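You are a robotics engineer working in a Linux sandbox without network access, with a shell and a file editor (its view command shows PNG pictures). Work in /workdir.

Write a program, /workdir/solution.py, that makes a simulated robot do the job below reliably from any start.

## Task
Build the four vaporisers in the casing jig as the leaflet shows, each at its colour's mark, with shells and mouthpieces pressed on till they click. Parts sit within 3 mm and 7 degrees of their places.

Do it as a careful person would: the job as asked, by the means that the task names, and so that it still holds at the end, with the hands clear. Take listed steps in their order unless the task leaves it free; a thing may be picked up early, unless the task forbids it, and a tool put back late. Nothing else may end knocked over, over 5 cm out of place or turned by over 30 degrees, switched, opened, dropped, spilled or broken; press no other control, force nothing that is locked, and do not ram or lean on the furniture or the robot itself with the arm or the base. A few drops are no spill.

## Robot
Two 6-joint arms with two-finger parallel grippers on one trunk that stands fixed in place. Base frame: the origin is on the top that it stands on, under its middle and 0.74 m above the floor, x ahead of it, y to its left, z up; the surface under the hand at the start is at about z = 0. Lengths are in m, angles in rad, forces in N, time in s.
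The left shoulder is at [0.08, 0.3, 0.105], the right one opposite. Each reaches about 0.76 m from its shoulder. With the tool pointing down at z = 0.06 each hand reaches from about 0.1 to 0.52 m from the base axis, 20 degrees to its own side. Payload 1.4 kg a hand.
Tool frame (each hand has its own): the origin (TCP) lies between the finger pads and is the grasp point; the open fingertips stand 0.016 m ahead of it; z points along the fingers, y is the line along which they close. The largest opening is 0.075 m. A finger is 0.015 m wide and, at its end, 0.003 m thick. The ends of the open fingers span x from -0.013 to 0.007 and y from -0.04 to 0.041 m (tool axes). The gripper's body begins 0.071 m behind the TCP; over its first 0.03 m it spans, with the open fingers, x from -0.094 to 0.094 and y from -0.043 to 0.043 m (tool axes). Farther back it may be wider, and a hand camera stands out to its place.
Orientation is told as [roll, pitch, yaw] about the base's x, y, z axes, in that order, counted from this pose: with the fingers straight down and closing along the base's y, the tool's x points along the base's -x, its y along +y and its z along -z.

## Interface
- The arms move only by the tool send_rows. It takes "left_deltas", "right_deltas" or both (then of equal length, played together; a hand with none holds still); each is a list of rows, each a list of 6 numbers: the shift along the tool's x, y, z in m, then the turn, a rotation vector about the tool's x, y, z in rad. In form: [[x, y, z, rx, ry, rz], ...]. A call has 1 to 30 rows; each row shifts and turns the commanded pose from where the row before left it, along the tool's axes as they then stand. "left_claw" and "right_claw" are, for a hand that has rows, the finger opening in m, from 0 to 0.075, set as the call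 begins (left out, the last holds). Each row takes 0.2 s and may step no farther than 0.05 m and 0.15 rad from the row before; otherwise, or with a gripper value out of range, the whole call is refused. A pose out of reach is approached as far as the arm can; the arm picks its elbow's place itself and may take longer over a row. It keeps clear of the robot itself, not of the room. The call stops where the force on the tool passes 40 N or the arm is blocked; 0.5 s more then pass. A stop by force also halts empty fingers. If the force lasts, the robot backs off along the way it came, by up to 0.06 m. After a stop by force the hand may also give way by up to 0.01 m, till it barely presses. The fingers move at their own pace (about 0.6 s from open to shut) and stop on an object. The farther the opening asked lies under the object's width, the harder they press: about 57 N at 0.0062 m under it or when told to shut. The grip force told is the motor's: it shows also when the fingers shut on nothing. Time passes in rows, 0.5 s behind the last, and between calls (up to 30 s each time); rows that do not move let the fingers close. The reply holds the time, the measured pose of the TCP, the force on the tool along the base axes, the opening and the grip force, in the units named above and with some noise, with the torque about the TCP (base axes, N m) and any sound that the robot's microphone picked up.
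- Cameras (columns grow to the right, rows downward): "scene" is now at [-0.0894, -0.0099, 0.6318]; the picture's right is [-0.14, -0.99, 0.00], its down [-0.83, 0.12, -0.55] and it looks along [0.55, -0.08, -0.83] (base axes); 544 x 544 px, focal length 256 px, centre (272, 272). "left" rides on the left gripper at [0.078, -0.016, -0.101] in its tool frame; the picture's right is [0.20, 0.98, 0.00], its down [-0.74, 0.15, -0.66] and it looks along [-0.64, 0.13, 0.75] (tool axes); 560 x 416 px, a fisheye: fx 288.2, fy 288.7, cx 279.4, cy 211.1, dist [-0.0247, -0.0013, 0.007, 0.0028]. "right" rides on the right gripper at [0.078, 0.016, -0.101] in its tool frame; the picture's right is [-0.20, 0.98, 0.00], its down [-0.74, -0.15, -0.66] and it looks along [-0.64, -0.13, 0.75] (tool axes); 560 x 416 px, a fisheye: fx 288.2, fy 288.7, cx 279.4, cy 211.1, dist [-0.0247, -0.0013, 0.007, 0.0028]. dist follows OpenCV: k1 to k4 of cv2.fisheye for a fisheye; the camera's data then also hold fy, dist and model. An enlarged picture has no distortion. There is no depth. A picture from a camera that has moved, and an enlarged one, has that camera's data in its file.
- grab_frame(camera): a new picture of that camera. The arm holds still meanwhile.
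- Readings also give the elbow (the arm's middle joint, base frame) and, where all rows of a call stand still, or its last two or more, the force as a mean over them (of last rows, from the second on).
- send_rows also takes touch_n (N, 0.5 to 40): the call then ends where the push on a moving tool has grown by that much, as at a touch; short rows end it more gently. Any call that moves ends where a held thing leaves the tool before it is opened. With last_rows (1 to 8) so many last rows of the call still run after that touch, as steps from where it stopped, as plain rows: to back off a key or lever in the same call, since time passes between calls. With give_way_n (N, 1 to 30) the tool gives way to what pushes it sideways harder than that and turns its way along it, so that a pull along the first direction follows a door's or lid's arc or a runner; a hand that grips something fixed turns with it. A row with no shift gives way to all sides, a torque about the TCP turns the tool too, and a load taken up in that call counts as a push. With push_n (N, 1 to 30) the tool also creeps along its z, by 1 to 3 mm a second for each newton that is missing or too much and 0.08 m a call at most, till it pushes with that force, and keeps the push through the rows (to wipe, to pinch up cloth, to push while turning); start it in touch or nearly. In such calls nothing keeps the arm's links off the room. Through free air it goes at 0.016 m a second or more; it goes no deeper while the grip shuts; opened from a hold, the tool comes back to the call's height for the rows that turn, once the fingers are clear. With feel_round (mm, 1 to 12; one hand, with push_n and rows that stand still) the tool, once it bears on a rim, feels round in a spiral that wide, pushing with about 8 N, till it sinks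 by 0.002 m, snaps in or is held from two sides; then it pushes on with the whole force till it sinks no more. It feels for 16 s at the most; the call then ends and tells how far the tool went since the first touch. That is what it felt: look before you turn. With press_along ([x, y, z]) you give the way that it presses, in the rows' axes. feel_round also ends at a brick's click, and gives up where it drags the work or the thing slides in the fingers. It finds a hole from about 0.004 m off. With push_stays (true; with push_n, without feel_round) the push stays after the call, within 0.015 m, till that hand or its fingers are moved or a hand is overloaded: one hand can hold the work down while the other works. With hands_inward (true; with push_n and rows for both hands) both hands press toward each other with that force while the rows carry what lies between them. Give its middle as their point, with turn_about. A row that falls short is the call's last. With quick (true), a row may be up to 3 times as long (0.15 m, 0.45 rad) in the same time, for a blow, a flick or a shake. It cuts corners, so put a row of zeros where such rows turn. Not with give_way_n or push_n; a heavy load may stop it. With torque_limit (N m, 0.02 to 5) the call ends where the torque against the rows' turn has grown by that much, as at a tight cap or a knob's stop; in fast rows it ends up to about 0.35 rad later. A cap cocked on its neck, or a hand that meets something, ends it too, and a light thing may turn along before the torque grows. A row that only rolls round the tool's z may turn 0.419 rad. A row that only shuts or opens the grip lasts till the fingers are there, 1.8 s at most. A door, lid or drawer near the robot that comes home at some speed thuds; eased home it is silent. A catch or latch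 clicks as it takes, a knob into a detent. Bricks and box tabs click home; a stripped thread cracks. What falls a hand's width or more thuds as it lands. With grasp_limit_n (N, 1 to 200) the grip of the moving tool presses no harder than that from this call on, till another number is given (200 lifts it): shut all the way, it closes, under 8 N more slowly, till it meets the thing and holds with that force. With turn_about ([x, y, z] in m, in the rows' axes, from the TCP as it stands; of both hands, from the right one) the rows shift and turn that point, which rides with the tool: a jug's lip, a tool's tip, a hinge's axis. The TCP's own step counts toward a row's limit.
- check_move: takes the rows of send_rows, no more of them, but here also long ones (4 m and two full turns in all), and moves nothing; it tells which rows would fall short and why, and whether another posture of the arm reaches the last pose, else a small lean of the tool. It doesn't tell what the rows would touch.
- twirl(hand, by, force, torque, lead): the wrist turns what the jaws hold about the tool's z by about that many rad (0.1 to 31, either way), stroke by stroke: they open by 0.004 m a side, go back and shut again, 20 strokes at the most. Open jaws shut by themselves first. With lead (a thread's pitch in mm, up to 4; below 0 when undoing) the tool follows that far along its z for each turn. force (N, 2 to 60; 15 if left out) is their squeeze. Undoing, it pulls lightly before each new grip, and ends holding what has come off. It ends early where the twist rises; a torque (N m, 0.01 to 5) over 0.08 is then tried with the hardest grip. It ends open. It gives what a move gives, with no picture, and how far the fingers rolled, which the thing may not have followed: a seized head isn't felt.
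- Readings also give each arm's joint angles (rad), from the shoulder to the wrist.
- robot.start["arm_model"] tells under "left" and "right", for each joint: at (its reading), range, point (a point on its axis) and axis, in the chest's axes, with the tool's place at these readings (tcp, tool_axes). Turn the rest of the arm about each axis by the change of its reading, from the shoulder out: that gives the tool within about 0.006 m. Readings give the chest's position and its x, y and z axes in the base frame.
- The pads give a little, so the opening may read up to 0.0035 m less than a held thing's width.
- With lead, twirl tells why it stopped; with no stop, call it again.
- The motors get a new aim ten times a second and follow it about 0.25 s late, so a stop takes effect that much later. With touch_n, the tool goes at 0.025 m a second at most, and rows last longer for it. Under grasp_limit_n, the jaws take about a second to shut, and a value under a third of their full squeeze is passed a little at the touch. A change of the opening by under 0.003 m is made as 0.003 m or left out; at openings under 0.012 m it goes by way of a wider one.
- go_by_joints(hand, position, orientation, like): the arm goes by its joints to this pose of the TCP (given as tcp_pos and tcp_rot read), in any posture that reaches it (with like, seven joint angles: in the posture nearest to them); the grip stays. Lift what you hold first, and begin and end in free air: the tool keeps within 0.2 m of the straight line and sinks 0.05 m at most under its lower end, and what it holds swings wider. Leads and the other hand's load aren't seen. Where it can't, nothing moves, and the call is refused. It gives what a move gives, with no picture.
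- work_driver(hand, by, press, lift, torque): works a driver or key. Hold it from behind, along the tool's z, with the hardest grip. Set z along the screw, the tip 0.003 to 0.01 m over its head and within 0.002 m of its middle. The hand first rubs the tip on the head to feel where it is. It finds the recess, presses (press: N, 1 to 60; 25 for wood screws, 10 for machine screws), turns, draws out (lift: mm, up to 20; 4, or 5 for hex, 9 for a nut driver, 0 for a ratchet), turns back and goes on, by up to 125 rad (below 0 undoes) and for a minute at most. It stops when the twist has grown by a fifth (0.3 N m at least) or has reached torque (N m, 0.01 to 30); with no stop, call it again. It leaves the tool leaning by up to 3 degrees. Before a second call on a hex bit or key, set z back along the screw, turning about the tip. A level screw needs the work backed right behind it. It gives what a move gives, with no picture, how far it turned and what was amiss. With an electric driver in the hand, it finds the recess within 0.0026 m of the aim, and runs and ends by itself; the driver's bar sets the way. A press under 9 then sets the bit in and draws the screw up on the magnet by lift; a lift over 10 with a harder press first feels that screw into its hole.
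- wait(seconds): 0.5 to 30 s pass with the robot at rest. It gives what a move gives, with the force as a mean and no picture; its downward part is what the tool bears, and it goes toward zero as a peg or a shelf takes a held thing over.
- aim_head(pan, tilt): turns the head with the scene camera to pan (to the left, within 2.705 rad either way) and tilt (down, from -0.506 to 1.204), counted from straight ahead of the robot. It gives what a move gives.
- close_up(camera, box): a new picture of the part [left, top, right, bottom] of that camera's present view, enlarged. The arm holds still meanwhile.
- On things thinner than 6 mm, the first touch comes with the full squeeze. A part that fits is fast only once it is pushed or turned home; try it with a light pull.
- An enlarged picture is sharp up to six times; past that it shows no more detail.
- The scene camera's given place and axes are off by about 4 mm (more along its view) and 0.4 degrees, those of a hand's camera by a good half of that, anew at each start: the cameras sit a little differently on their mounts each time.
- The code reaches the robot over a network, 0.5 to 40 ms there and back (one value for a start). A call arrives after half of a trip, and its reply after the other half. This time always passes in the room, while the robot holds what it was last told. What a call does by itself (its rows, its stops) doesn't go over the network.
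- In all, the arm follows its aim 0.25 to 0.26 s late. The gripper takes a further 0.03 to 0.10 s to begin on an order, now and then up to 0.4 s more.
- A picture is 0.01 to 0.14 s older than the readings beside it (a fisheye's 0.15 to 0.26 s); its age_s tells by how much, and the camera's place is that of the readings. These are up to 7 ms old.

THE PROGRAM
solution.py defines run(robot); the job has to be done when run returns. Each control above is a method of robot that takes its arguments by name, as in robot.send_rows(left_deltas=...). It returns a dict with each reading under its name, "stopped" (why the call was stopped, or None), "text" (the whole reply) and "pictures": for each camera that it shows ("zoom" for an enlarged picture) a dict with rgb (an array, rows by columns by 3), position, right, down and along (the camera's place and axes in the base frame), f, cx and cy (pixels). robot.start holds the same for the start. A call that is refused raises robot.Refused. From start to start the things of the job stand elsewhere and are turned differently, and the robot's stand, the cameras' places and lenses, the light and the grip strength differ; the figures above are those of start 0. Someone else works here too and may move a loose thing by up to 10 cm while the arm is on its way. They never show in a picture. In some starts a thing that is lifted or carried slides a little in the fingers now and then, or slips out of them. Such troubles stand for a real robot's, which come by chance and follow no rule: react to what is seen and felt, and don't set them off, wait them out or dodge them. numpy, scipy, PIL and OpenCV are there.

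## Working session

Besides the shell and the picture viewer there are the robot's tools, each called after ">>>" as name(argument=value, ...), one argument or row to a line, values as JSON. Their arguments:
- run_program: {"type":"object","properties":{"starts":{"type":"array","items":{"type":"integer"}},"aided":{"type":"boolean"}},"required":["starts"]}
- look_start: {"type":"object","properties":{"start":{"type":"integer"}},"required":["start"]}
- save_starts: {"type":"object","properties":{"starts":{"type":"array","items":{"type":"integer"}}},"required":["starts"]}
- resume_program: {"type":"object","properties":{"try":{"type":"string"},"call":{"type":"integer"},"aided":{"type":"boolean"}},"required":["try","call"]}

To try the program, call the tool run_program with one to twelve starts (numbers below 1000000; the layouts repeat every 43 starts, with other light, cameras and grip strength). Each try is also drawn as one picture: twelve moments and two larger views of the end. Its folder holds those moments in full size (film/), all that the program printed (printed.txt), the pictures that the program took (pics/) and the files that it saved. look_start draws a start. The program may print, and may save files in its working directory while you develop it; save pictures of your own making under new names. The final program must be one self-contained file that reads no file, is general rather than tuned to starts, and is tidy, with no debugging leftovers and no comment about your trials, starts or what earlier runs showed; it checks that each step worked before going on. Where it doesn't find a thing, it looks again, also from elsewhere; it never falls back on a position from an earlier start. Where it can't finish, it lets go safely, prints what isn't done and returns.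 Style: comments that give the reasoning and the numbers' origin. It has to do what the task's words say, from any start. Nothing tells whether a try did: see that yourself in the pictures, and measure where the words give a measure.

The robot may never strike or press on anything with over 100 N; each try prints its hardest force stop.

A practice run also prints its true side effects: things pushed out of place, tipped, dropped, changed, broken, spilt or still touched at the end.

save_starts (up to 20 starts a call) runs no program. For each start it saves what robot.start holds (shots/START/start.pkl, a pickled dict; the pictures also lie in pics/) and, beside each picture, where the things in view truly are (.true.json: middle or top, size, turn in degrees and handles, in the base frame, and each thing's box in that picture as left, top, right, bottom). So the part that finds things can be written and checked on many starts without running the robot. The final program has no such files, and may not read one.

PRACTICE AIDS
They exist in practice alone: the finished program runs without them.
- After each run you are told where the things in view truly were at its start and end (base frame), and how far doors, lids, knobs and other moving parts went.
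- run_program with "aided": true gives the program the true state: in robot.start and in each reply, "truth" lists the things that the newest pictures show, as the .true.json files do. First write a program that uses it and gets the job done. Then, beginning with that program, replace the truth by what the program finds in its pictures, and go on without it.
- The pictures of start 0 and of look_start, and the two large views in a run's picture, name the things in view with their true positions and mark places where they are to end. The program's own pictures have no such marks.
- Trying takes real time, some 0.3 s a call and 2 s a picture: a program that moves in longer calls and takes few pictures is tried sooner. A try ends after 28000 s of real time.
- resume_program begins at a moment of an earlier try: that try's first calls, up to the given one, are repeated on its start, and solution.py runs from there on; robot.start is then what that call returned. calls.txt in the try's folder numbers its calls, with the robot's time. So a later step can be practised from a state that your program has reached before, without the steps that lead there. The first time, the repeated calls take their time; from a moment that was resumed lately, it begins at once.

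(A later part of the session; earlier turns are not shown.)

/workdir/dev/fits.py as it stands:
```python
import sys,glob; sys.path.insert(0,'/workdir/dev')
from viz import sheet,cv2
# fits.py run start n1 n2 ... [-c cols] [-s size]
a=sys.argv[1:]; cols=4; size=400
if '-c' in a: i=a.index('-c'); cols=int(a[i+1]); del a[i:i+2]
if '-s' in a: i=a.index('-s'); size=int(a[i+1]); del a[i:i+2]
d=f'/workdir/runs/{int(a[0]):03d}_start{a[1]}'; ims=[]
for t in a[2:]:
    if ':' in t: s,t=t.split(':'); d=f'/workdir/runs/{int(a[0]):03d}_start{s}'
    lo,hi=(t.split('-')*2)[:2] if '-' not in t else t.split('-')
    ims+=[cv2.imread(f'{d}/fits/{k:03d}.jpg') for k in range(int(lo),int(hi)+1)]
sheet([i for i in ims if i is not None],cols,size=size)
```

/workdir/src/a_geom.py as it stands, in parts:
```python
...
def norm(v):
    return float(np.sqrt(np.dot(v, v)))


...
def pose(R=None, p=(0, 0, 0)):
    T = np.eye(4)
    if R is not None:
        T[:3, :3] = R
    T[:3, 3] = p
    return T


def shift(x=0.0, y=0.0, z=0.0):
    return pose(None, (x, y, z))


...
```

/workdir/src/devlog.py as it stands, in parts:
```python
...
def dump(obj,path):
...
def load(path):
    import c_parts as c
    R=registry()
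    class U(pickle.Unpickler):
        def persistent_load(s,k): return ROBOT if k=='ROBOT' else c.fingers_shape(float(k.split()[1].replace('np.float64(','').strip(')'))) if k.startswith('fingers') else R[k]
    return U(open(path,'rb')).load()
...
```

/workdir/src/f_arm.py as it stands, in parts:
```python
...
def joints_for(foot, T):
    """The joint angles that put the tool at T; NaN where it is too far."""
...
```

```bash
cd /workdir && sed -n '/CK.*calibrated/,$p' runs/011_start11/dev.txt | grep -v "   CK" | cut -c1-190 | sed 's/the force on the tool changed.*//' | head -120
```

```text
  86  156 MOVE red end cap right cost 0.1 width 20 height 14 lean 8 final
  94  164    #18 red end cap sup 0.90 n 250
  94  164    sharp [0.78] surprise 1.9 (1.3 0.4 -1.3)mm (-0.0 -0.1 1.0)deg
  96  166    closing (-0.2 0.1 -0.3)mm (0.2 0.2 0.1)deg [0.2 0.4 0.8]
  97  167    width 22.4 19.5 59.1 [ 0.29  0.44 -0.05]
  99  171    in hand (-1.6 -0.4 -0.5)mm (-0.1 -0.9 0.2)deg sd (0.2 0.1 0.2)mm (0.3 0.3 0.3)deg
  99  171    #19 held sup 0.90 n 224
 102  178    in hand (-0.0 -0.0 0.2)mm (0.3 0.5 0.2)deg sd (0.3 0.1 0.4)mm (0.5 0.4 0.4)deg
 102  178    #20 jig sup 0.79 n 224 sup 1.00 n 290
 102  178    jig (0.5 0.2 -0.2)mm (0.0 0.1 -0.1)deg sd (0.1 0.1 0.2)mm (0.2 0.2 0.1)deg
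 103  181    in hand (0.1 0.0 -0.1)mm (-0.0 0.0 -0.2)deg sd (0.2 0.1 0.2)mm (0.3 0.3 0.2)deg
 103  181    #21 aim sup 0.87 n 224 sup 0.99 n 181
 103  181    base (-0.5 -0.9 0.0)mm (-0.0 0.0 -0.0)deg from nominal (-0.5 -0.9 0.0)mm (-0.0 0.0 -0.0)deg
 103  181    off (0.8 1.0 6.1)mm (-0.0 -0.1 -0.1)deg
 104  184    in hand (0.0 -0.0 -0.1)mm (0.0 -0.1 -0.1)deg sd (0.2 0.1 0.2)mm (0.3 0.3 0.2)deg
 104  184    #22 aim sup 0.87 n 224 sup 0.99 n 154
 104  184    base (0.1 0.6 0.2)mm (-0.0 0.0 -0.0)deg from nominal (-0.5 -0.3 0.2)mm (-0.1 0.1 -0.0)deg
 104  184    off (-0.0 -1.0 1.6)mm (-0.1 -0.1 0.1)deg
 108  189    settled (-0.3 1.0 1.8)mm (-0.1 -0.2 0.2)deg [ 0.3 -0.5  0.5]
 109  191    ! stopped in row 3 (right hand): 
 109  191    lowered True (-1.0 -1.0 4.4)mm (-0.5 -0.0 -0.0)deg [ 0.2 -0.6  0.7]
 109  193    in hand (0.0 -0.0 0.0)mm (0.0 -0.0 -0.1)deg sd (0.2 0.1 0.2)mm (0.3 0.3 0.2)deg
 109  193    #23 aim sup 0.87 n 224 sup 0.99 n 160
 109  193    base (-1.1 0.1 0.3)mm (-0.1 0.0 0.1)deg from nominal (-1.5 -0.3 0.5)mm (-0.2 0.1 0.1)deg
 109  193    off (0.3 -1.1 -1.6)mm (-0.3 -0.0 -0.1)deg
 112  198    settled (0.3 -0.1 2.3)mm (0.1 0.2 -0.2)deg [-0.7 -1.6 -0.3]
 114  200    ! stopped in row 8 (right hand): 
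 114  200    lowered True (0.7 1.4 0.6)mm (0.3 -0.0 0.2)deg [ 0.3 -0.4 -0.4]
 114  202    in hand (0.1 0.0 -0.1)mm (0.0 0.1 -0.0)deg sd (0.2 0.1 0.2)mm (0.3 0.3 0.2)deg
 114  203    #24 aim sup 0.88 n 224 sup 0.99 n 159
 114  203    base (0.2 -0.2 0.2)mm (-0.0 0.0 -0.1)deg from nominal (-1.3 -0.5 0.7)mm (-0.2 0.1 0.0)deg
 114  203    off (0.4 1.5 -5.3)mm (0.2 -0.1 0.3)deg
 116  205    press 4 (0.7 1.7 -0.9)mm (-0.0 0.0 0.3)deg [-0.6 -1.2  0. ] 0.0224 []
 116  206    eased (0.9 1.2 -1.3)mm (-0.0 0.0 0.3)deg [ 1.  2. -0.]
 119  210    #25 built sup 0.92 n 222
 119  210    built (1.5 -0.3 -1.2)mm (-0.4 -0.6 -0.4)deg [('red end cap', [0.253, 0.083, 0.015], 0, -90.0), ('yellow end cap', [0.432, -0.008, 0.009], 0, 30.0), ('blue end cap', [0.001, 0.21
 119  214 MOVE core right cost 0.1 width 18 height 57 lean 15 final
 126  221    #26 core sup 0.83 n 269
 126  221    sharp [0.72, 0.63] surprise 1.4 (-1.3 -0.3 0.9)mm (0.2 -0.2 -0.6)deg
 130  224    closing (-0.4 0.3 0.3)mm (-0.1 -0.0 0.1)deg [-0.9  0.  -0.7]
 130  225    width 17.5 18.4 59.3 [-1.01 -0.07 -0.33]
 132  229    in hand (0.5 -0.3 0.3)mm (0.4 -0.1 -0.0)deg sd (0.2 0.1 0.2)mm (0.1 0.2 0.3)deg
 132  229    #27 held sup 0.77 n 246
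 135  237    in hand (0.7 0.2 -0.2)mm (-0.1 0.6 0.2)deg sd (0.3 0.1 0.4)mm (0.2 0.3 0.5)deg
 135  237    #28 jig sup 0.74 n 260 sup 0.99 n 329
 135  237    jig (-0.3 0.2 0.3)mm (0.0 0.0 -0.1)deg sd (0.1 0.1 0.3)mm (0.2 0.2 0.1)deg
 137  241    in hand (-0.7 -0.2 0.4)mm (0.1 -0.6 -0.1)deg sd (0.2 0.1 0.2)mm (0.1 0.2 0.3)deg
 137  241    #29 aim sup 0.74 n 246 sup 0.49 n 165
 137  241    base (-2.0 -1.9 -0.5)mm (0.1 -0.3 3.2)deg from nominal (-2.0 -1.9 -0.5)mm (0.1 -0.3 3.2)deg
 137  241    off (0.7 0.7 3.5)mm (0.3 -0.2 -0.1)deg
 138  243    in hand (-0.0 -0.0 0.0)mm (0.0 0.0 -0.0)deg sd (0.2 0.1 0.2)mm (0.1 0.2 0.3)deg
 138  244    #30 aim sup 0.76 n 246 sup 0.51 n 164
 138  244    base (-2.1 -1.9 -0.5)mm (0.3 -0.3 2.9)deg from nominal (-2.1 -1.9 -0.5)mm (0.3 -0.3 2.9)deg
 138  244    off (2.8 2.7 4.0)mm (-0.0 0.2 -3.0)deg
 141  248    settled (0.0 0.0 2.0)mm (0.2 -0.1 -0.1)deg [ 0.  -0.6 -0.5]
 142  250    ! stopped in row 5 (right hand): 
 142  250    lowered True (-0.3 1.0 14.5)mm (0.3 -0.2 -0.1)deg [ 0.6  0.3 -0.3]
 142  251    in hand (0.3 0.0 -0.1)mm (-0.0 0.2 0.1)deg sd (0.2 0.1 0.2)mm (0.2 0.2 0.3)deg
 142  252    #31 aim sup 0.69 n 246 sup 0.65 n 158
 142  252    base (0.3 0.4 -0.2)mm (0.6 0.2 -3.6)deg from nominal (-1.8 -1.5 -0.6)mm (0.9 -0.2 -0.7)deg
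 142  252    off (-0.7 0.4 -0.5)mm (-0.6 -0.4 3.5)deg
 145  255    settled (-0.1 0.1 2.1)mm (0.2 -0.0 -0.2)deg [ 0.5  1.  -0.5]
 150  263    ! stopped in row 5 (right hand): 
 150  263    lowered True (1.3 1.3 2.0)mm (0.2 -0.1 0.0)deg [-1.1 -2.4 -0.1]
 150  264    in hand (0.2 0.1 -0.1)mm (-0.0 0.1 0.0)deg sd (0.4 0.1 0.2)mm (0.2 0.3 0.3)deg
 150  264    #32 aim sup 0.66 n 213 sup 0.73 n 161
 150  264    base (0.4 -1.1 -0.2)mm (0.1 -1.4 0.4)deg from nominal (-1.4 -2.6 -0.9)mm (1.1 -1.5 -0.2)deg
 150  264    off (1.2 2.2 -12.9)mm (-0.1 1.3 -0.4)deg
 151  267    press 4 (1.3 0.2 1.3)mm (-0.3 -0.0 -0.1)deg [0.5 1.2 6.6] 0.0175 []
 153  269    press 8 (1.4 0.1 0.5)mm (-0.4 -0.0 -0.1)deg [ 0.6  1.  11.4] 0.0175 []
 154  270    eased (1.8 0.7 1.8)mm (-0.1 -0.0 -0.1)deg [1. 1. 5.]
 157  274    #33 built sup 0.77 n 243
 157  274    built (2.0 0.1 2.4)mm (-1.1 0.1 0.1)deg [('padded core', [0.31, 0.252, 0.04], 0, -91.0), ('padded core', [0.252, 0.084, 0.049], 0, -91.0), ('padded core', [0.104, -0.149, 0.04],
 157  278 MOVE red shell left cost 2.9 width 38 height 66 lean 52 via
 167  287    #34 red shell sup 0.94 n 281
 167  287    sharp [0.87] surprise 2.2 (1.3 4.4 -0.7)mm (0.0 -0.4 -0.0)deg
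 168  290    #35 red shell sup 0.93 n 281
 168  290    sharp [0.86] surprise 0.7 (0.4 0.4 0.2)mm (-0.1 -0.1 -0.1)deg
 171  293    closing (0.2 0.1 -0.4)mm (0.2 0.1 -0.1)deg [0.2 1.5 1. ]
 173  295    width 36.7 38.0 58.9 [ 0.69 -0.99  1.22]
 174  299    in hand (1.0 -0.1 -0.9)mm (0.1 0.2 0.2)deg sd (0.1 0.1 0.1)mm (0.2 0.1 0.1)deg
 174  299    #36 held sup 0.87 n 254
 180  312    in hand (-0.2 -0.1 0.4)mm (0.1 -0.0 0.0)deg sd (0.1 0.1 0.1)mm (0.2 0.1 0.1)deg
 180  312    #37 held sup 0.82 n 253
 184  316    ! stopped in row 8 (left hand): 
 184  316    down stopped in row 8 (left hand): 
 187  320    #38 rests sup 0.59 n 283
 187  320    rests (1.3 0.4 0.8)mm (-0.4 0.6 -0.7)deg [('red shell', [0.388, 0.254, 0.037], 0, 150.0), ('yellow shell', [0.199, 0.195, 0.012], 90, -5.0)]
 187  322 MOVE red shell left cost 0.5 width 24 height 60 lean 15 final
 193  327    #39 red shell sup 0.92 n 298
 193  327    sharp [0.76] surprise 1.7 (1.9 -0.9 -1.1)mm (0.1 0.3 0.7)deg
 197  329    closing (0.2 -0.1 -0.2)mm (0.3 0.0 0.3)deg [ 1.1  0.1 -0.3]
 198  330    width 22.7 24.0 58.5 [ 0.45 -0.21  0.49]
 199  333    in hand (-0.4 -0.2 -0.5)mm (0.5 0.1 0.4)deg sd (0.1 0.1 0.2)mm (0.1 0.1 0.2)deg
 199  333    #40 held sup 0.90 n 242
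 202  339    in hand (0.1 -0.2 2.2)mm (-0.3 -0.8 -0.8)deg sd (0.3 0.1 0.3)mm (0.1 0.2 0.4)deg
 202  339    #41 jig sup 0.95 n 242 sup 0.99 n 348
 202  339    jig (-0.1 0.3 0.3)mm (-0.0 0.0 -0.0)deg sd (0.1 0.3 0.4)mm (0.2 0.3 0.1)deg
 203  342    in hand (0.0 0.3 0.0)mm (-0.0 0.1 0.2)deg sd (0.1 0.1 0.2)mm (0.1 0.1 0.2)deg
 203  342    #42 aim sup 0.98 n 242 sup 0.84 n 89
 203  342    base (-0.7 0.5 0.6)mm (1.9 -0.0 -2.1)deg from nominal (-0.7 0.5 0.6)mm (1.9 -0.0 -2.1)deg
 203  342    off (-0.1 1.7 3.4)mm (-0.0 -0.1 -0.4)deg
 204  344    in hand (-0.0 0.1 0.1)mm (-0.0 0.0 -0.0)deg sd (0.1 0.1 0.2)mm (0.1 0.1 0.2)deg
 204  345    #43 aim sup 0.94 n 242 sup 0.81 n 94
 204  345    base (-0.1 0.3 0.2)mm (0.2 0.0 -0.1)deg from nominal (-0.9 0.9 0.8)mm (2.1 0.0 -2.3)deg
 204  345    off (0.6 0.6 3.0)mm (0.3 0.0 0.1)deg
 207  348    settled (0.6 -0.1 2.3)mm (-0.1 -0.1 0.1)deg [ 0.4  0.6 -1.4]
 217  357    ! stopped in row 11 (left hand): 
 217  357    lowered True (0.5 -1.0 -0.4)mm (-0.0 -0.1 0.1)deg [-0.2  1.  -0.7]
 217  358    in hand (1.1 -0.1 -0.5)mm (-0.0 0.6 -0.2)deg sd (0.1 0.1 0.2)mm (0.1 0.1 0.2)deg
 217  358    #44 aim sup 0.96 n 244 sup 0.32 n 18
 217  358    base (-0.0 0.0 -0.0)mm (-0.1 -0.1 -0.0)deg from nominal (-0.9 0.9 0.8)mm (2.0 -0.1 -2.3)deg
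 217  358    off (1.3 2.2 -73.0)mm (0.6 -0.1 0.2)deg
 218  360    press 4 (-0.4 -0.5 -0.8)mm (0.7 0.2 0.2)deg [-0.6  0.8  4.7] 0.0227 []
 220  361    press 8 (-0.1 0.5 -1.2)mm (0.8 0.3 0.4)deg [ 0.4 -0.3 11.1] 0.0227 []
 221  363    press 12 (0.1 0.7 -1.6)mm (0.8 0.3 0.5)deg [ 0.3 -0.6 14.4] 0.0227 []
 222  364    ! heard: snap
 222  364    press 16 (-0.7 0.1 -2.8)mm (1.0 0.5 0.4)deg [ 0.5 -0.4 17.7] 0.0227 []
 224  365    press 20 (-0.9 0.8 -3.9)mm (1.1 0.6 0.4)deg [ 0.1 -0.1 22.2] 0.0227 []
 225  367    press 24 (-1.3 2.2 -6.1)mm (1.3 0.9 0.6)deg [-0.6  0.1 22.9] 0.0227 []
```

```bash
cd /workdir && sed -n '/heard: snap/,$p' runs/011_start11/dev.txt | grep -v "   CK" | cut -c1-170 | sed 's/the force on the tool changed.*//' | sed -n 4,52p; python3 dev/fits.py 011 11 22-25 29-33 43-47 -c 5 -s 330
```

```text
 225  367    press 24 (-1.3 2.2 -6.1)mm (1.3 0.9 0.6)deg [-0.6  0.1 22.9] 0.0227 []
 226  368    press 28 (-3.1 2.9 -8.2)mm (1.6 0.9 0.5)deg [ 0.4 -0.5 29.7] 0.0227 []
 228  370    press 32 (-3.5 3.1 -8.7)mm (1.7 1.0 0.5)deg [-0.3  0.2 35.9] 0.0227 []
 230  372    eased (-0.5 -1.3 -2.6)mm (0.6 -0.0 0.6)deg [ 0.  1. 13.]
 233  376    #45 built sup 0.94 n 298
 233  376    built (1.1 -1.2 -1.3)mm (0.4 0.0 0.8)deg [('red shell', [0.253, 0.083, 0.053], 0, 90.0), ('yellow shell', [0.199, 0.195, 0.012], 90, -5.0)]
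 233  383 MOVE top seal left cost 2.2 width 9 height 10 lean 8 final
 244  390    #46 top seal sup 0.92 n 187
 244  390    sharp [0.86] surprise 2.5 (-0.6 -0.4 1.9)mm (0.7 -0.8 -0.7)deg
 248  392    closing (0.8 -0.4 0.0)mm (0.1 -0.0 -0.1)deg [ 1.1 -0.5  0. ]
 249  393    width 5.3 9.4 58.7 [-0.18  0.05  0.32]
 250  396    in hand (-1.0 3.0 0.1)mm (-2.7 -0.4 -0.6)deg sd (0.5 0.1 0.7)mm (0.4 1.1 0.4)deg
 250  396    #47 held sup 0.56 n 124
 255  402    in hand (3.4 -0.3 -4.0)mm (-0.2 2.9 0.4)deg sd (0.6 0.1 0.7)mm (0.6 1.5 0.7)deg
 255  402    #48 jig sup 0.64 n 133 sup 0.99 n 321
 255  402    jig (0.1 0.0 0.1)mm (-0.0 0.0 -0.0)deg sd (0.1 0.2 0.3)mm (0.2 0.3 0.1)deg
 256  405    in hand (-0.3 -0.0 -0.1)mm (-0.0 0.1 0.2)deg sd (0.3 0.0 0.4)mm (0.3 0.8 0.3)deg
 256  405    #49 aim sup 0.50 n 136 sup 0.98 n 200
 256  405    base (0.9 -1.0 -1.6)mm (-0.1 -0.3 -0.2)deg from nominal (0.9 -1.0 -1.6)mm (-0.1 -0.3 -0.2)deg
 256  405    off (-1.4 1.4 6.1)mm (0.2 0.3 0.2)deg
 258  408    in hand (4.0 0.0 0.9)mm (0.0 2.3 0.3)deg sd (0.2 0.1 0.3)mm (0.3 0.8 0.3)deg
 258  409    #50 aim sup 0.69 n 157 sup 0.98 n 175
 258  409    base (-0.6 -0.5 -1.0)mm (0.3 0.1 0.1)deg from nominal (0.3 -1.5 -2.6)mm (0.3 -0.2 -0.1)deg
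 258  409    off (-0.6 5.2 4.7)mm (2.1 0.2 -0.3)deg
 261  414    settled (-0.5 1.7 2.5)mm (0.4 0.2 0.3)deg [-1.9  2.3 22.8]
 262  416    ! stopped in row 3 (left hand): 
 262  416    lowered True (-1.3 3.2 14.7)mm (0.4 0.3 0.4)deg [-0.9  0.6  3. ]
 262  418    in hand (1.6 0.5 -0.5)mm (-0.2 1.5 0.6)deg sd (0.2 0.1 0.3)mm (0.4 0.8 0.3)deg
 262  418    #51 aim sup 0.64 n 164 sup 0.99 n 210
 262  418    base (-0.4 -0.2 -0.5)mm (0.3 0.4 0.1)deg from nominal (-0.2 -1.6 -3.1)mm (0.6 0.2 0.0)deg
 262  418    off (-0.8 5.4 4.7)mm (1.6 -0.4 -0.4)deg
 265  424    settled (-1.2 1.8 3.0)mm (0.2 0.2 0.1)deg [-1.   3.  19.5]
 266  426    ! stopped in row 3 (left hand): 
 266  426    lowered True (-2.2 3.3 15.2)mm (0.4 0.3 0.2)deg [0.1 0.6 2.6]
 266  428    in hand (0.7 -0.2 0.5)mm (-0.1 0.3 -0.3)deg sd (0.3 0.1 0.3)mm (0.4 0.8 0.3)deg
 266  428    #52 aim sup 0.64 n 171 sup 0.99 n 185
 266  428    base (-0.4 -0.7 0.4)mm (-0.0 -1.3 -0.2)deg from nominal (-0.6 -2.4 -2.7)mm (0.5 -1.2 -0.2)deg
 266  428    off (-0.3 4.5 3.5)mm (0.7 1.6 0.8)deg
 269  435    settled (0.3 1.2 2.4)mm (0.3 -0.2 0.2)deg [-0.2  1.8 16.4]
 270  437    ! stopped in row 3 (left hand): 
 270  437    lowered True (-0.4 4.2 14.2)mm (0.9 -0.1 0.3)deg [-1.   1.3  3.5]
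 270  438    in hand (0.4 0.7 -0.8)mm (-0.5 0.9 0.3)deg sd (0.3 0.1 0.4)mm (0.4 0.8 0.4)deg
 270  439    #53 aim sup 0.47 n 170 sup 0.96 n 228
 270  439    base (0.4 -0.4 -0.6)mm (0.2 0.7 0.5)deg from nominal (-0.2 -2.8 -3.3)mm (0.8 -0.5 0.3)deg
 270  439    off (-1.8 4.9 4.1)mm (0.7 -0.8 -0.2)deg
 273  445    settled (-1.1 1.3 2.7)mm (0.1 0.3 0.0)deg [-1.3  1.3 19.6]
 274  447    ! stopped in row 3 (left hand): 
 274  447    lowered True (-1.7 3.9 14.9)mm (0.6 0.1 0.2)deg [0.3 0.2 4.1]
 274  449    in hand (0.8 0.0 0.1)mm (-0.3 0.6 -0.2)deg sd (0.3 0.1 0.3)mm (0.3 0.8 0.3)deg
```

View /tmp/m.png

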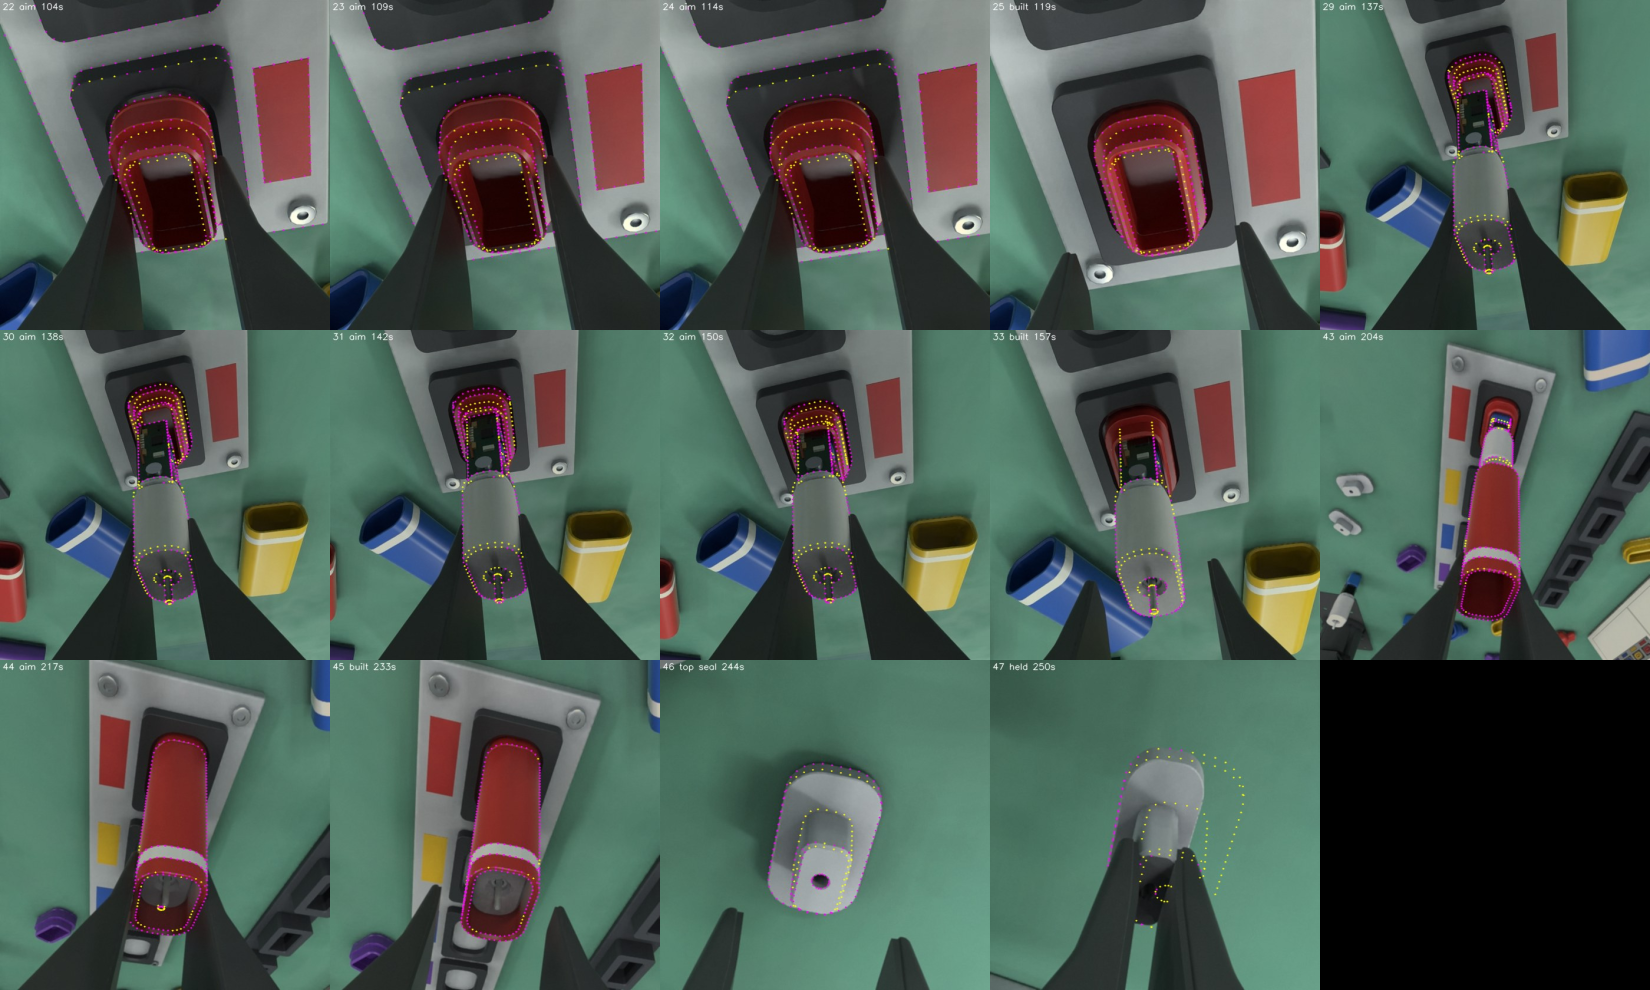

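```bash
cd /workdir && for s in 2 10 0; do echo "== $s"; sed -n '/CK.*calibrated/,$p' runs/011_start$s/dev.txt | grep -E "MOVE|width|settled|lowered |heard|press|built \(|rests \(|TROUBLE|left the" | grep -v CK | cut -c10-125 | sed 's/\[(.*//' | awk '/MOVE top seal/{skip=1} /MOVE.*mouthpiece/{skip=0} !skip' | head -48; done
```

```text
== 2
 MOVE blue end cap left cost 0.2 width 20 height 14 lean 8 final
    width 22.3 19.5 57.8 [-0.21  0.27  0.12]
    settled (0.2 -0.7 1.6)mm (0.1 0.0 0.1)deg [-1.9  1.3  0. ]
    lowered True (-0.9 -0.5 4.2)mm (-0.0 0.1 0.0)deg [-1.3  0.5 -0.8]
    settled (0.2 0.1 2.1)mm (-0.1 0.1 0.1)deg [0.2 0.5 0.6]
    lowered True (-0.4 -0.4 -0.1)mm (-0.1 0.0 -0.0)deg [0.7 0.7 0. ]
    press 4 (-0.6 -0.6 -0.2)mm (0.4 -0.0 -0.1)deg [-0.5  1.   5.5] 0.0223 []
    built (0.9 0.1 -1.0)mm (0.7 -0.4 -0.1)deg 
 MOVE core left cost 0.0 width 18 height 57 lean 8 final
    width 17.5 18.4 58.4 [-0.64  0.14 -0.28]
    settled (-0.6 -0.1 1.6)mm (-0.3 -0.1 -0.1)deg [-1.4  1.3 -0.5]
    lowered True (-0.1 0.5 14.3)mm (-0.0 -0.1 -0.1)deg [-0.8  0.9 -1.3]
    settled (-1.1 0.5 1.6)mm (0.1 0.2 -0.1)deg [ 1.2 -0.3  0.1]
    lowered True (0.1 0.2 3.1)mm (-0.3 0.2 -0.2)deg [ 1.2 -0.6  0.4]
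    press 4 (0.1 1.3 2.7)mm (-0.0 0.1 0.1)deg [ 0.4 -1.6  7.7] 0.0175 []
    press 8 (-0.1 1.6 2.0)mm (0.1 0.2 0.1)deg [-0.  -1.1 11. ] 0.0175 []
    built (-1.2 -0.2 3.5)mm (0.7 2.9 0.4)deg 
 MOVE blue shell left cost 2.4 width 38 height 60 lean 52 via
    width 37.0 38.0 58.0 [-0.66  0.58  0.01]
    rests (1.1 0.0 -0.4)mm (-0.4 -0.0 0.3)deg 
 MOVE blue shell right cost 0.5 width 24 height 60 lean 15 final
    width 22.8 24.0 58.1 [0.44 0.45 0.42]
    settled (0.6 -0.4 1.5)mm (-0.2 -0.1 -0.1)deg [-0.2  0.4 -1.1]
    lowered True (-0.1 -0.6 70.7)mm (-0.3 -0.0 -0.1)deg [-0.4 -0.6  0.5]
    settled (-1.1 -0.7 1.4)mm (0.1 -0.0 0.1)deg [-0.7 -2.6 -1.2]
    lowered True (-0.6 -0.1 63.9)mm (-0.1 0.0 0.1)deg [0.6 0.8 1. ]
    settled (-0.4 -0.1 1.8)mm (-0.3 0.1 0.2)deg [1.  1.  0.1]
    lowered True (-1.0 -0.1 60.5)mm (-0.3 0.0 0.2)deg [-1.3 -0.9 -0.6]
    settled (0.0 -0.5 2.8)mm (-0.2 0.2 -0.1)deg [ 0.1 -0.9 -1. ]
    lowered True (-0.9 -0.1 70.7)mm (-0.2 0.2 -0.0)deg [ 1.7  0.7 -0.2]
    press 4 (-2.1 -2.0 69.2)mm (-0.8 0.7 0.2)deg [-1.  -1.4 -0.9] 0.0227 []
    press 8 (-3.9 -4.9 63.0)mm (-1.7 1.3 0.2)deg [-0.1  0.3 -0.3] 0.0227 []
    press 12 (2.3 -2.3 59.3)mm (-1.2 -0.2 0.2)deg [1.9 1.1 8.6] 0.0227 []
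    press 16 (7.2 -1.4 57.3)mm (-1.3 -1.4 0.1)deg [ 1.2  0.  13.9] 0.0227 []
    press 20 (18.5 -0.3 53.4)mm (-1.2 -3.3 0.3)deg [ 2.7 -0.3 12.3] 0.0227 []
    press 24 (21.2 -0.5 49.1)mm (-1.5 -3.8 0.7)deg [ 3.5 -1.1 17.3] 0.0227 []
    press 28 (20.2 -2.9 45.2)mm (-1.6 -3.9 0.5)deg [ 3.7 -0.2 25.2] 0.0227 []
    press 32 (19.4 -2.3 41.5)mm (-2.1 -3.4 0.6)deg [ 2.8 -1.3 27.3] 0.0227 []
    built (-2.2 -0.1 -2.8)mm (-1.2 0.1 -0.2)deg 
== 10
 MOVE purple end cap left cost 0.1 width 20 height 14 lean 8 final
    width 22.4 19.5 52.1 [0.14 0.13 0.01]
    settled (0.0 -0.6 1.7)mm (0.1 0.2 -0.3)deg [ 1.  -1.4 -0.4]
    lowered True (-0.8 0.1 5.7)mm (0.1 0.2 -0.3)deg [ 0.8 -1.1  0.7]
    settled (0.2 0.0 1.9)mm (0.2 0.1 0.1)deg [-0.3 -0.1 -0.1]
    lowered True (0.3 -0.5 5.8)mm (-0.3 -0.2 0.1)deg [ 0.5  0.6 -0.3]
    settled (0.2 -0.4 2.1)mm (-0.1 -0.1 0.1)deg [-1.3  2.3 -0.7]
    lowered True (0.8 0.2 1.2)mm (-0.3 -0.2 -0.2)deg [-0.6 -0.8  1.4]
    press 4 (0.8 0.8 0.5)mm (-0.0 -0.3 -0.1)deg [ 0.9 -0.9  5.8] 0.0224 []
    built (2.2 0.0 -0.6)mm (0.3 -0.1 0.5)deg 
 MOVE core left cost 0.0 width 18 height 57 lean 15 final
    width 17.5 18.4 52.7 [-0.31  0.04  0.15]
    settled (0.1 -0.1 1.8)mm (-0.1 -0.1 -0.1)deg [ 0.2 -0.8  0.1]
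    lowered True (-0.0 -0.1 13.9)mm (-0.1 -0.1 -0.1)deg [-1.3  1.4  1. ]
    settled (-0.3 -0.3 2.0)mm (-0.1 0.1 0.0)deg [-0.5  1.1 -0.5]
    lowered True (-0.2 -0.2 13.8)mm (-0.1 0.2 0.1)deg [1.9 0.3 0.7]
    settled (0.2 0.1 1.8)mm (0.1 -0.2 -0.0)deg [ 0.7 -0.7  0.6]
    lowered True (0.2 0.3 13.9)mm (0.1 -0.2 -0.0)deg [-0.3  0.7 -0.1]
    settled (-0.7 -0.7 2.7)mm (-0.1 0.1 -0.0)deg [-1.  -0.3  0.5]
    lowered True (-0.0 -0.1 14.2)mm (-0.1 -0.0 -0.0)deg [-1.2  0.7 -0.1]
    press 4 (-1.1 2.0 10.7)mm (0.4 0.3 0.1)deg [-0.1  0.   0.5] 0.0175 []
    press 8 (-0.5 1.8 5.5)mm (0.5 0.3 -0.0)deg [-0.   0.3  0.1] 0.0175 []
    built (2.1 0.4 2.1)mm (-0.1 0.1 0.8)deg 
 MOVE purple shell left cost 2.5 width 38 height 60 lean 45 via
    width 36.9 38.0 51.4 [ 0.   -0.41  0.55]
    rests (-6.0 2.1 -1.2)mm (0.7 -2.5 -0.0)deg 
 MOVE purple shell right cost 0.3 width 24 height 60 lean 15 final
    width 22.8 24.0 51.9 [-0.21 -0.29  0.73]
    settled (0.7 0.8 1.8)mm (0.3 -0.2 0.0)deg [-0.2 -1.  -0.9]
    lowered True (-0.8 1.1 3.4)mm (0.3 0.0 -0.0)deg [ 0.   0.6 -0.1]
    press 4 (-1.1 0.8 0.7)mm (-0.0 0.2 0.0)deg [-0.4 -0.6 -0.8] 0.0228 []
    press 8 (-1.8 0.5 -1.8)mm (-0.0 0.2 0.0)deg [-0.8 -0.3  5.8] 0.0228 []
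    press 12 (-1.6 0.1 -2.5)mm (-0.0 0.3 0.1)deg [-0.8 -0.1 13.5] 0.0228 []
    ! heard: snap
    press 16 (-2.5 -0.1 -4.1)mm (-0.0 0.3 0.1)deg [-0.1  0.7 17.4] 0.0228 []
    press 20 (-3.1 -1.5 -5.5)mm (-0.3 0.3 -0.0)deg [-0.5  0.1 23. ] 0.0228 []
    press 24 (-4.0 -2.6 -7.8)mm (-0.4 0.6 -0.0)deg [-0.6  0.5 23.9] 0.0228 []
    press 28 (-5.3 -3.0 -10.5)mm (-0.7 0.7 -0.1)deg [-1.2 -0.3 31. ] 0.0228 []
    press 32 (-1.5 0.6 -3.9)mm (0.5 -0.3 -0.2)deg [-1.5  2.1 39.8] 0.0228 []
    built (0.2 0.8 -1.3)mm (-0.5 0.2 -0.7)deg 
 MOVE purple mouthpiece right cost 0.3 width 10 height 26 lean 15 final
    width 9.1 10.4 52.2 [-0.06  0.12  9.77]
    settled (0.3 0.0 1.6)mm (-0.3 -0.2 -0.1)deg [ 0.1 -0.5 11.6]
    lowered True (2.5 3.3 9.6)mm (0.6 -0.5 -0.1)deg [-0.7 -0.9  4. ]
    settled (-0.5 0.0 1.8)mm (0.1 0.2 0.3)deg [0.3 1.4 3.5]
    lowered True (1.5 2.2 9.3)mm (0.8 -0.5 0.2)deg [-1.2  0.6  3.2]
    settled (-0.1 0.2 1.7)mm (0.2 0.1 -0.2)deg [-0.1  0.8  2.8]
    lowered True (1.6 2.7 9.8)mm (0.8 -0.3 -0.3)deg [-0.9 -0.6  2.4]
== 0
 MOVE yellow end cap left cost 0.1 width 20 height 14 lean 8 final
    width 22.2 19.5 57.1 [-1.93  0.04 -0.33]
    settled (0.2 -0.1 2.2)mm (-0.2 -0.2 -0.3)deg [-0.7  0.5  0.1]
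    lowered False (0.1 -1.5 -1.0)mm (-0.3 0.2 -0.2)deg [-0.5  0.2  0.2]
    press 4 (0.8 -1.7 -1.4)mm (0.2 0.6 0.1)deg [-1.8  1.1 -0.5] 0.0222 []
    built (0.4 -0.9 -2.3)mm (0.6 -0.2 -0.3)deg 
 MOVE core right cost 0.0 width 18 height 57 lean 8 final
    width 17.5 18.4 57.0 [ 0.   -0.33  0.26]
    settled (-0.3 -0.0 2.2)mm (-0.1 -0.1 -0.1)deg [0.  0.6 0.1]
    lowered True (-0.2 -0.7 2.1)mm (0.3 -0.2 -0.1)deg [0.3 0.  0.7]
    press 4 (-0.8 -0.7 1.9)mm (0.0 -0.1 -0.1)deg [ 0.2 -0.5  4.7] 0.0175 []
    press 8 (-0.2 -1.6 1.4)mm (-0.1 0.1 -0.3)deg [ 0.2  0.2 12.2] 0.0175 []
    built (0.3 -0.8 3.1)mm (0.7 -1.0 0.1)deg 
 MOVE yellow shell left cost 0.8 width 24 height 48 lean 15 final
    width 22.599999999999998 24.0 56.8 [ 0.69 -0.34  0.31]
    settled (0.1 -0.0 1.7)mm (-0.1 0.1 0.1)deg [ 1.2 -1.2  0.3]
    lowered True (0.9 -0.9 0.7)mm (-0.1 -0.3 -0.2)deg [-0.2  0.5 -0.3]
    press 4 (0.1 -0.9 0.1)mm (0.0 -0.3 -0.4)deg [0.1 1.  4.8] 0.0226 []
    press 8 (-0.5 -0.7 -0.8)mm (0.2 -0.5 -0.5)deg [ 1.  -0.8 10.1] 0.0226 []
    press 12 (-0.5 -0.4 -1.8)mm (0.4 -0.5 -0.5)deg [ 0.4 -0.7 15.9] 0.0226 []
    ! heard: snap
    press 16 (-0.3 0.3 -2.9)mm (0.4 -0.5 -0.5)deg [ 0.9 -0.6 18.2] 0.0226 []
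    press 20 (-0.2 1.5 -4.4)mm (0.7 -0.4 -0.4)deg [-0.4  0.4 23.1] 0.0226 []
    press 24 (-1.3 2.7 -6.6)mm (1.2 -0.4 -0.4)deg [ 0.1  0.2 25.7] 0.0226 []
    press 28 (-2.0 3.3 -9.7)mm (1.6 -0.1 -0.5)deg [-0.1  0.8 29.6] 0.0226 []
    press 32 (-2.1 4.1 -10.6)mm (1.3 -0.1 -0.4)deg [-0.1 -0.3 37.8] 0.0226 []
    built (2.6 0.1 -0.5)mm (0.5 -0.2 0.3)deg 
 MOVE yellow mouthpiece right cost 7.7 width 38 height 9 lean 75 via
    width 36.7 38.0 56.8 [-0.39 -0.03  2.9 ]
    rests (-1.2 0.7 -0.1)mm (0.0 -0.6 0.0)deg 
 MOVE yellow mouthpiece right cost 4.7 width 23 height 24 lean 75 via
    width 21.1 23.0 56.5 [2.99 2.54 5.65]
    rests (-1.7 -1.0 -2.0)mm (0.6 0.7 1.8)deg 
 MOVE yellow mouthpiece right cost 0.4 width 10 height 26 lean 15 final
 TROUBLE the yellow mouthpiece is not where it was
```

```bash
cd /workdir
cat > dev/hyst.py <<'E'
import sys,glob,pickle; sys.path.insert(0,'/workdir/src')
from f_arm import *
np.set_printoptions(precision=2,suppress=True,linewidth=200)
rows=[]
for f in sorted(glob.glob('/workdir/runs/%s_*/replies.pkl'%sys.argv[1])):
    F=open(f,'rb'); prev={}
    while True:
        try: n,h,aim,r=pickle.load(F)
        except EOFError: break
        foot=shift(0.06,0.3*(1 if h=='left' else -1),0.105)
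        ro,pi,ya=r[h+'_tcp_rot']; T=pose(rz(ya)@ry(pi)@rx(ro)@DOWN,r[h+'_tcp_pos'])
        q=joints_for(foot,T); qa=joints_for(foot,aim)
        bad=bool(r['stopped']) or np.linalg.norm(r[h+'_ft_force'])>3.5
        if h in prev and not bad and not prev[h][2]: rows.append((f,h,n,qa-prev[h][1],q-prev[h][0],q-qa,prev[h][0]-prev[h][1],q,gap(aim,T)))
        prev[h]=(q,qa,bad)
print(len(rows))
for key in sorted({(r[0],r[1]) for r in rows}):
    R=[r for r in rows if (r[0],r[1])==key]
    da,dq,lag,lag0=(np.array([r[k] for r in R])/DEG for k in (3,4,5,6))
    print(key[0][-25:-12],key[1],len(R))
    for name,m in (('up  ',da>0.5),('down',da<-0.5),('tiny',np.abs(da)<0.1)):
        print('   ',name,' '.join('%5.2f+-%.2f'%(lag[m[:,j],j].mean(),lag[m[:,j],j].std()) if m[:,j].sum()>1 else '     -     ' for j in range(6)))
pickle.dump(rows,open('/tmp/hyst.pkl','wb'))
E
python3 dev/hyst.py 011 | head -22
```

```text
395
ns/011_start0 left 50
    up   -0.35+-0.61  0.24+-0.27 -0.45+-0.48  0.16+-0.57 -0.33+-0.25 -0.13+-0.27
    down  0.06+-0.23  0.07+-0.70 -0.19+-0.88 -0.13+-0.66 -0.33+-0.60  0.20+-0.30
    tiny  0.04+-0.27  0.42+-0.38 -0.92+-0.29  0.30+-0.45 -0.20+-0.23 -0.01+-0.20
ns/011_start0 right 39
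    up   -0.07+-0.59 -0.15+-0.40  0.11+-0.50 -0.24+-0.44 -0.09+-0.34  0.05+-0.43
    down  0.18+-0.48  0.11+-0.27  0.13+-0.47 -0.19+-0.40  0.18+-0.31  0.33+-0.54
    tiny -0.20+-0.14  0.13+-0.17  0.27+-0.41 -0.34+-0.04 -0.11+-0.15  0.01+-0.12
s/011_start10 left 63
    up    0.04+-0.31 -0.06+-0.23 -0.17+-0.32  0.05+-0.40 -0.03+-0.36 -0.08+-0.20
    down  0.08+-0.13  0.18+-0.27 -0.20+-0.45  0.37+-0.29  0.29+-0.27  0.36+-0.26
    tiny  0.02+-0.12  0.12+-0.20 -0.22+-0.22  0.26+-0.28  0.05+-0.13 -0.01+-0.14
s/011_start10 right 48
    up   -0.25+-0.15 -0.20+-0.42 -0.05+-0.56 -0.35+-1.81 -0.38+-0.35 -0.27+-0.30
    down -0.16+-0.47 -0.02+-0.64  0.29+-0.95 -0.03+-1.45  0.04+-0.16  0.06+-0.23
    tiny -0.22+-0.28 -0.40+-0.48  0.45+-0.76 -1.07+-2.70 -0.18+-0.80 -0.13+-0.27
s/011_start11 left 51
    up   -0.07+-0.41 -0.10+-0.21 -0.03+-0.35 -0.19+-2.07 -0.10+-0.38 -0.35+-0.60
    down  0.13+-0.17 -0.06+-0.85  0.40+-1.51  0.12+-0.27  0.38+-0.46  0.14+-0.27
    tiny  0.06+-0.19  0.14+-0.22 -0.03+-0.37 -0.02+-0.09  0.01+-1.01 -0.15+-0.19
s/011_start11 right 60
```

```bash
cd /workdir && cat > /tmp/h2.py <<'E'
import pickle,numpy as np
np.set_printoptions(precision=2,suppress=True,linewidth=200)
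rows=pickle.load(open('/tmp/hyst.pkl','rb')); D=np.pi/180
# consecutive pairs
out=[[] for _ in range(6)]
for a,b in zip(rows,rows[1:]):
    if a[:2]!=b[:2] or b[2]-a[2]>2 or np.abs(b[6]-a[5]).max()>1e-9: continue
    if np.abs(b[3]).max()>15*D: continue
    for j in range(6): out[j].append((a[3][j]/D,b[3][j]/D,(b[4][j]-b[3][j])/D))
for j in range(6):
    o=np.array(out[j]); pa,da,e=o.T
    s='J%d '%(j+1)
    for name,m in (('same big',(pa*da>0)&(abs(pa)>.5)&(abs(da)>.5)),('rev big',(pa*da<0)&(abs(pa)>.5)&(abs(da)>.5)),('same small',(pa*da>0)&(abs(pa)>.4)&(abs(da)<.5)&(abs(da)>.1)),('rev small',(pa*da<0)&(abs(pa)>.4)&(abs(da)<.5)&(abs(da)>.1)),('tiny',abs(da)<.05)):
        x=(e*np.sign(da))[m]
        s+=' | %s n%d %.2f+-%.2f'%(name,m.sum(),x.mean() if m.sum() else 0,x.std() if m.sum() else 0)
    print(s)
k=0
for r in rows:
    if 'start10' in r[0] and r[1]=='left' and np.abs(r[3]).max()<3*D and k<16:
        k+=1; print(r[2],'cmd',r[3]/D,'got',r[4]/D,'lag',r[5]/D)
E
python3 /tmp/h2.py; cat dev/servo.py | head -20
```

```text
J1  | same big n20 0.04+-0.28 | rev big n12 -0.04+-0.26 | same small n24 -0.00+-0.12 | rev small n11 -0.00+-0.15 | tiny n89 -0.00+-0.10
J2  | same big n33 0.10+-0.30 | rev big n19 -0.06+-0.24 | same small n21 0.01+-0.18 | rev small n20 -0.12+-0.21 | tiny n36 -0.02+-0.11
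J3  | same big n40 -0.02+-0.27 | rev big n37 -0.14+-0.37 | same small n17 0.13+-0.18 | rev small n21 -0.04+-0.26 | tiny n45 0.02+-0.16
J4  | same big n46 -0.06+-0.29 | rev big n32 -0.18+-0.23 | same small n23 0.04+-0.23 | rev small n16 -0.10+-0.19 | tiny n42 0.04+-0.17
J5  | same big n23 -0.05+-0.23 | rev big n8 -0.16+-0.17 | same small n20 -0.02+-0.18 | rev small n12 -0.16+-0.10 | tiny n75 0.00+-0.08
J6  | same big n29 -0.08+-0.31 | rev big n21 -0.17+-0.31 | same small n29 0.01+-0.18 | rev small n12 -0.21+-0.24 | tiny n70 -0.01+-0.11
46 cmd [ 0.45  0.98 -0.22 -0.55 -0.37  0.61] got [ 0.39  1.15 -0.43 -0.41 -0.25  0.26] lag [ 0.    0.22 -0.69  0.48  0.2   0.05]
49 cmd [ 0.01  0.41  0.01 -0.47  0.14  0.01] got [-0.08  0.54  0.06 -0.59 -0.01 -0.08] lag [-0.08  0.03 -0.36  0.44 -0.09 -0.04]
50 cmd [ 0.09 -0.14 -0.04  0.12  0.16  0.09] got [ 0.11  0.1  -0.15  0.15  0.03  0.11] lag [-0.06  0.27 -0.48  0.48 -0.22 -0.02]
51 cmd [-0.02 -0.24  0.11 -0.03  0.12 -0.02] got [ 0.1  -0.58  0.66 -0.48  0.44 -0.12] lag [ 0.06 -0.08  0.08  0.03  0.1  -0.12]
52 cmd [0. 0. 0. 0. 0. 0.] got [-0.01  0.01  0.06 -0.06 -0.   -0.01] lag [ 0.05 -0.07  0.13 -0.03  0.1  -0.13]
59 cmd [ 0.18  0.   -0.27 -0.01  0.22  0.26] got [ 0.2  -0.15 -0.16 -0.05  0.24  0.42] lag [-0.05  0.23 -0.43  0.4  -0.19 -0.12]
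61 cmd [ 0.08  0.28 -0.02 -0.16  0.29  0.07] got [-0.2   0.01  0.38 -0.47 -0.11 -0.09] lag [-0.33 -0.03 -0.02  0.09 -0.59 -0.28]
62 cmd [ 0.27  0.29 -0.32  0.21  0.4   0.16] got [ 0.55 -0.02  0.18 -0.22  0.74  0.23] lag [-0.05 -0.34  0.49 -0.33 -0.25 -0.21]
63 cmd [-0.27  0.3  -0.51  0.42 -0.34 -0.07] got [-0.23  0.55 -0.9   0.68 -0.22  0.11] lag [-0.   -0.09  0.1  -0.07 -0.13 -0.04]
64 cmd [-0.05 -0.25  0.4  -0.27 -0.12 -0.17] got [-0.03  0.13 -0.15  0.14  0.08  0.1 ] lag [ 0.02  0.28 -0.44  0.34  0.06  0.24]
71 cmd [ 0.09 -0.18  0.81 -0.81  0.01  0.17] got [ 0.17 -0.03  0.61 -0.41  0.05  0.13] lag [-0.04  0.26 -0.75  0.93  0.05 -0.09]
72 cmd [-0.09 -0.16  0.21 -0.41 -0.04  0.04] got [-0.1  -0.28  0.37 -0.66 -0.09 -0.06] lag [-0.06  0.14 -0.59  0.68  0.   -0.19]
83 cmd [-0.28 -0.29  0.93 -0.98 -0.23 -0.36] got [-0.31 -0.15  0.9  -1.15 -0.2  -0.21] lag [ 0.13  0.51 -0.55  0.36  0.26  0.5 ]
84 cmd [ 0.03 -0.14  0.03  0.17 -0.02 -0.16] got [ 0.08 -0.29  0.43 -0.11  0.04 -0.31] lag [ 0.18  0.36 -0.16  0.08  0.33  0.35]
85 cmd [-0.05  0.15 -0.39  0.27 -0.06  0.15] got [ 0.06 -0.04 -0.19  0.12  0.03  0.03] lag [ 0.28  0.17  0.04 -0.07  0.41  0.22]
86 cmd [0. 0. 0. 0. 0. 0.] got [-0.13  0.13 -0.21  0.16 -0.28 -0.03] lag [ 0.16  0.31 -0.18  0.09  0.13  0.2 ]
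import sys; sys.path.insert(0,'/workdir/dev')
from kin import *
import pickle
np.set_printoptions(precision=2,suppress=True,linewidth=200)
k=Kin('right')
for s in (0,6):
    L=pickle.load(open(f'/workdir/runs/008_start{s}/log.pkl','rb'))
    print('start',s); n=0
    for i,e in enumerate(L):
        T=tool_pose(e['r'],'right'); C=e['cmd']; q=k.from_read(e['r']['right_joint angles']); qc=k.ik(C)
        if e['tag']=='touch': break
        if e['tag']=='long' and i>12: continue
        if e['tag']=='press' and abs(e['r']['right_ft_force'][2])<2.5: continue
        prev=L[i-1]['cmd'] if i else C
        print(e['tag'],((C[:3,3]-prev[:3,3])*1e3).round(0),'lag',((T[:3,3]-C[:3,3])*1e3).round(1),'q',((k.ik(T)-qc)*57.3).round(2),np.array(e['r'].get('right_mean force',e['r']['right_ft_force'])).round(0))
```

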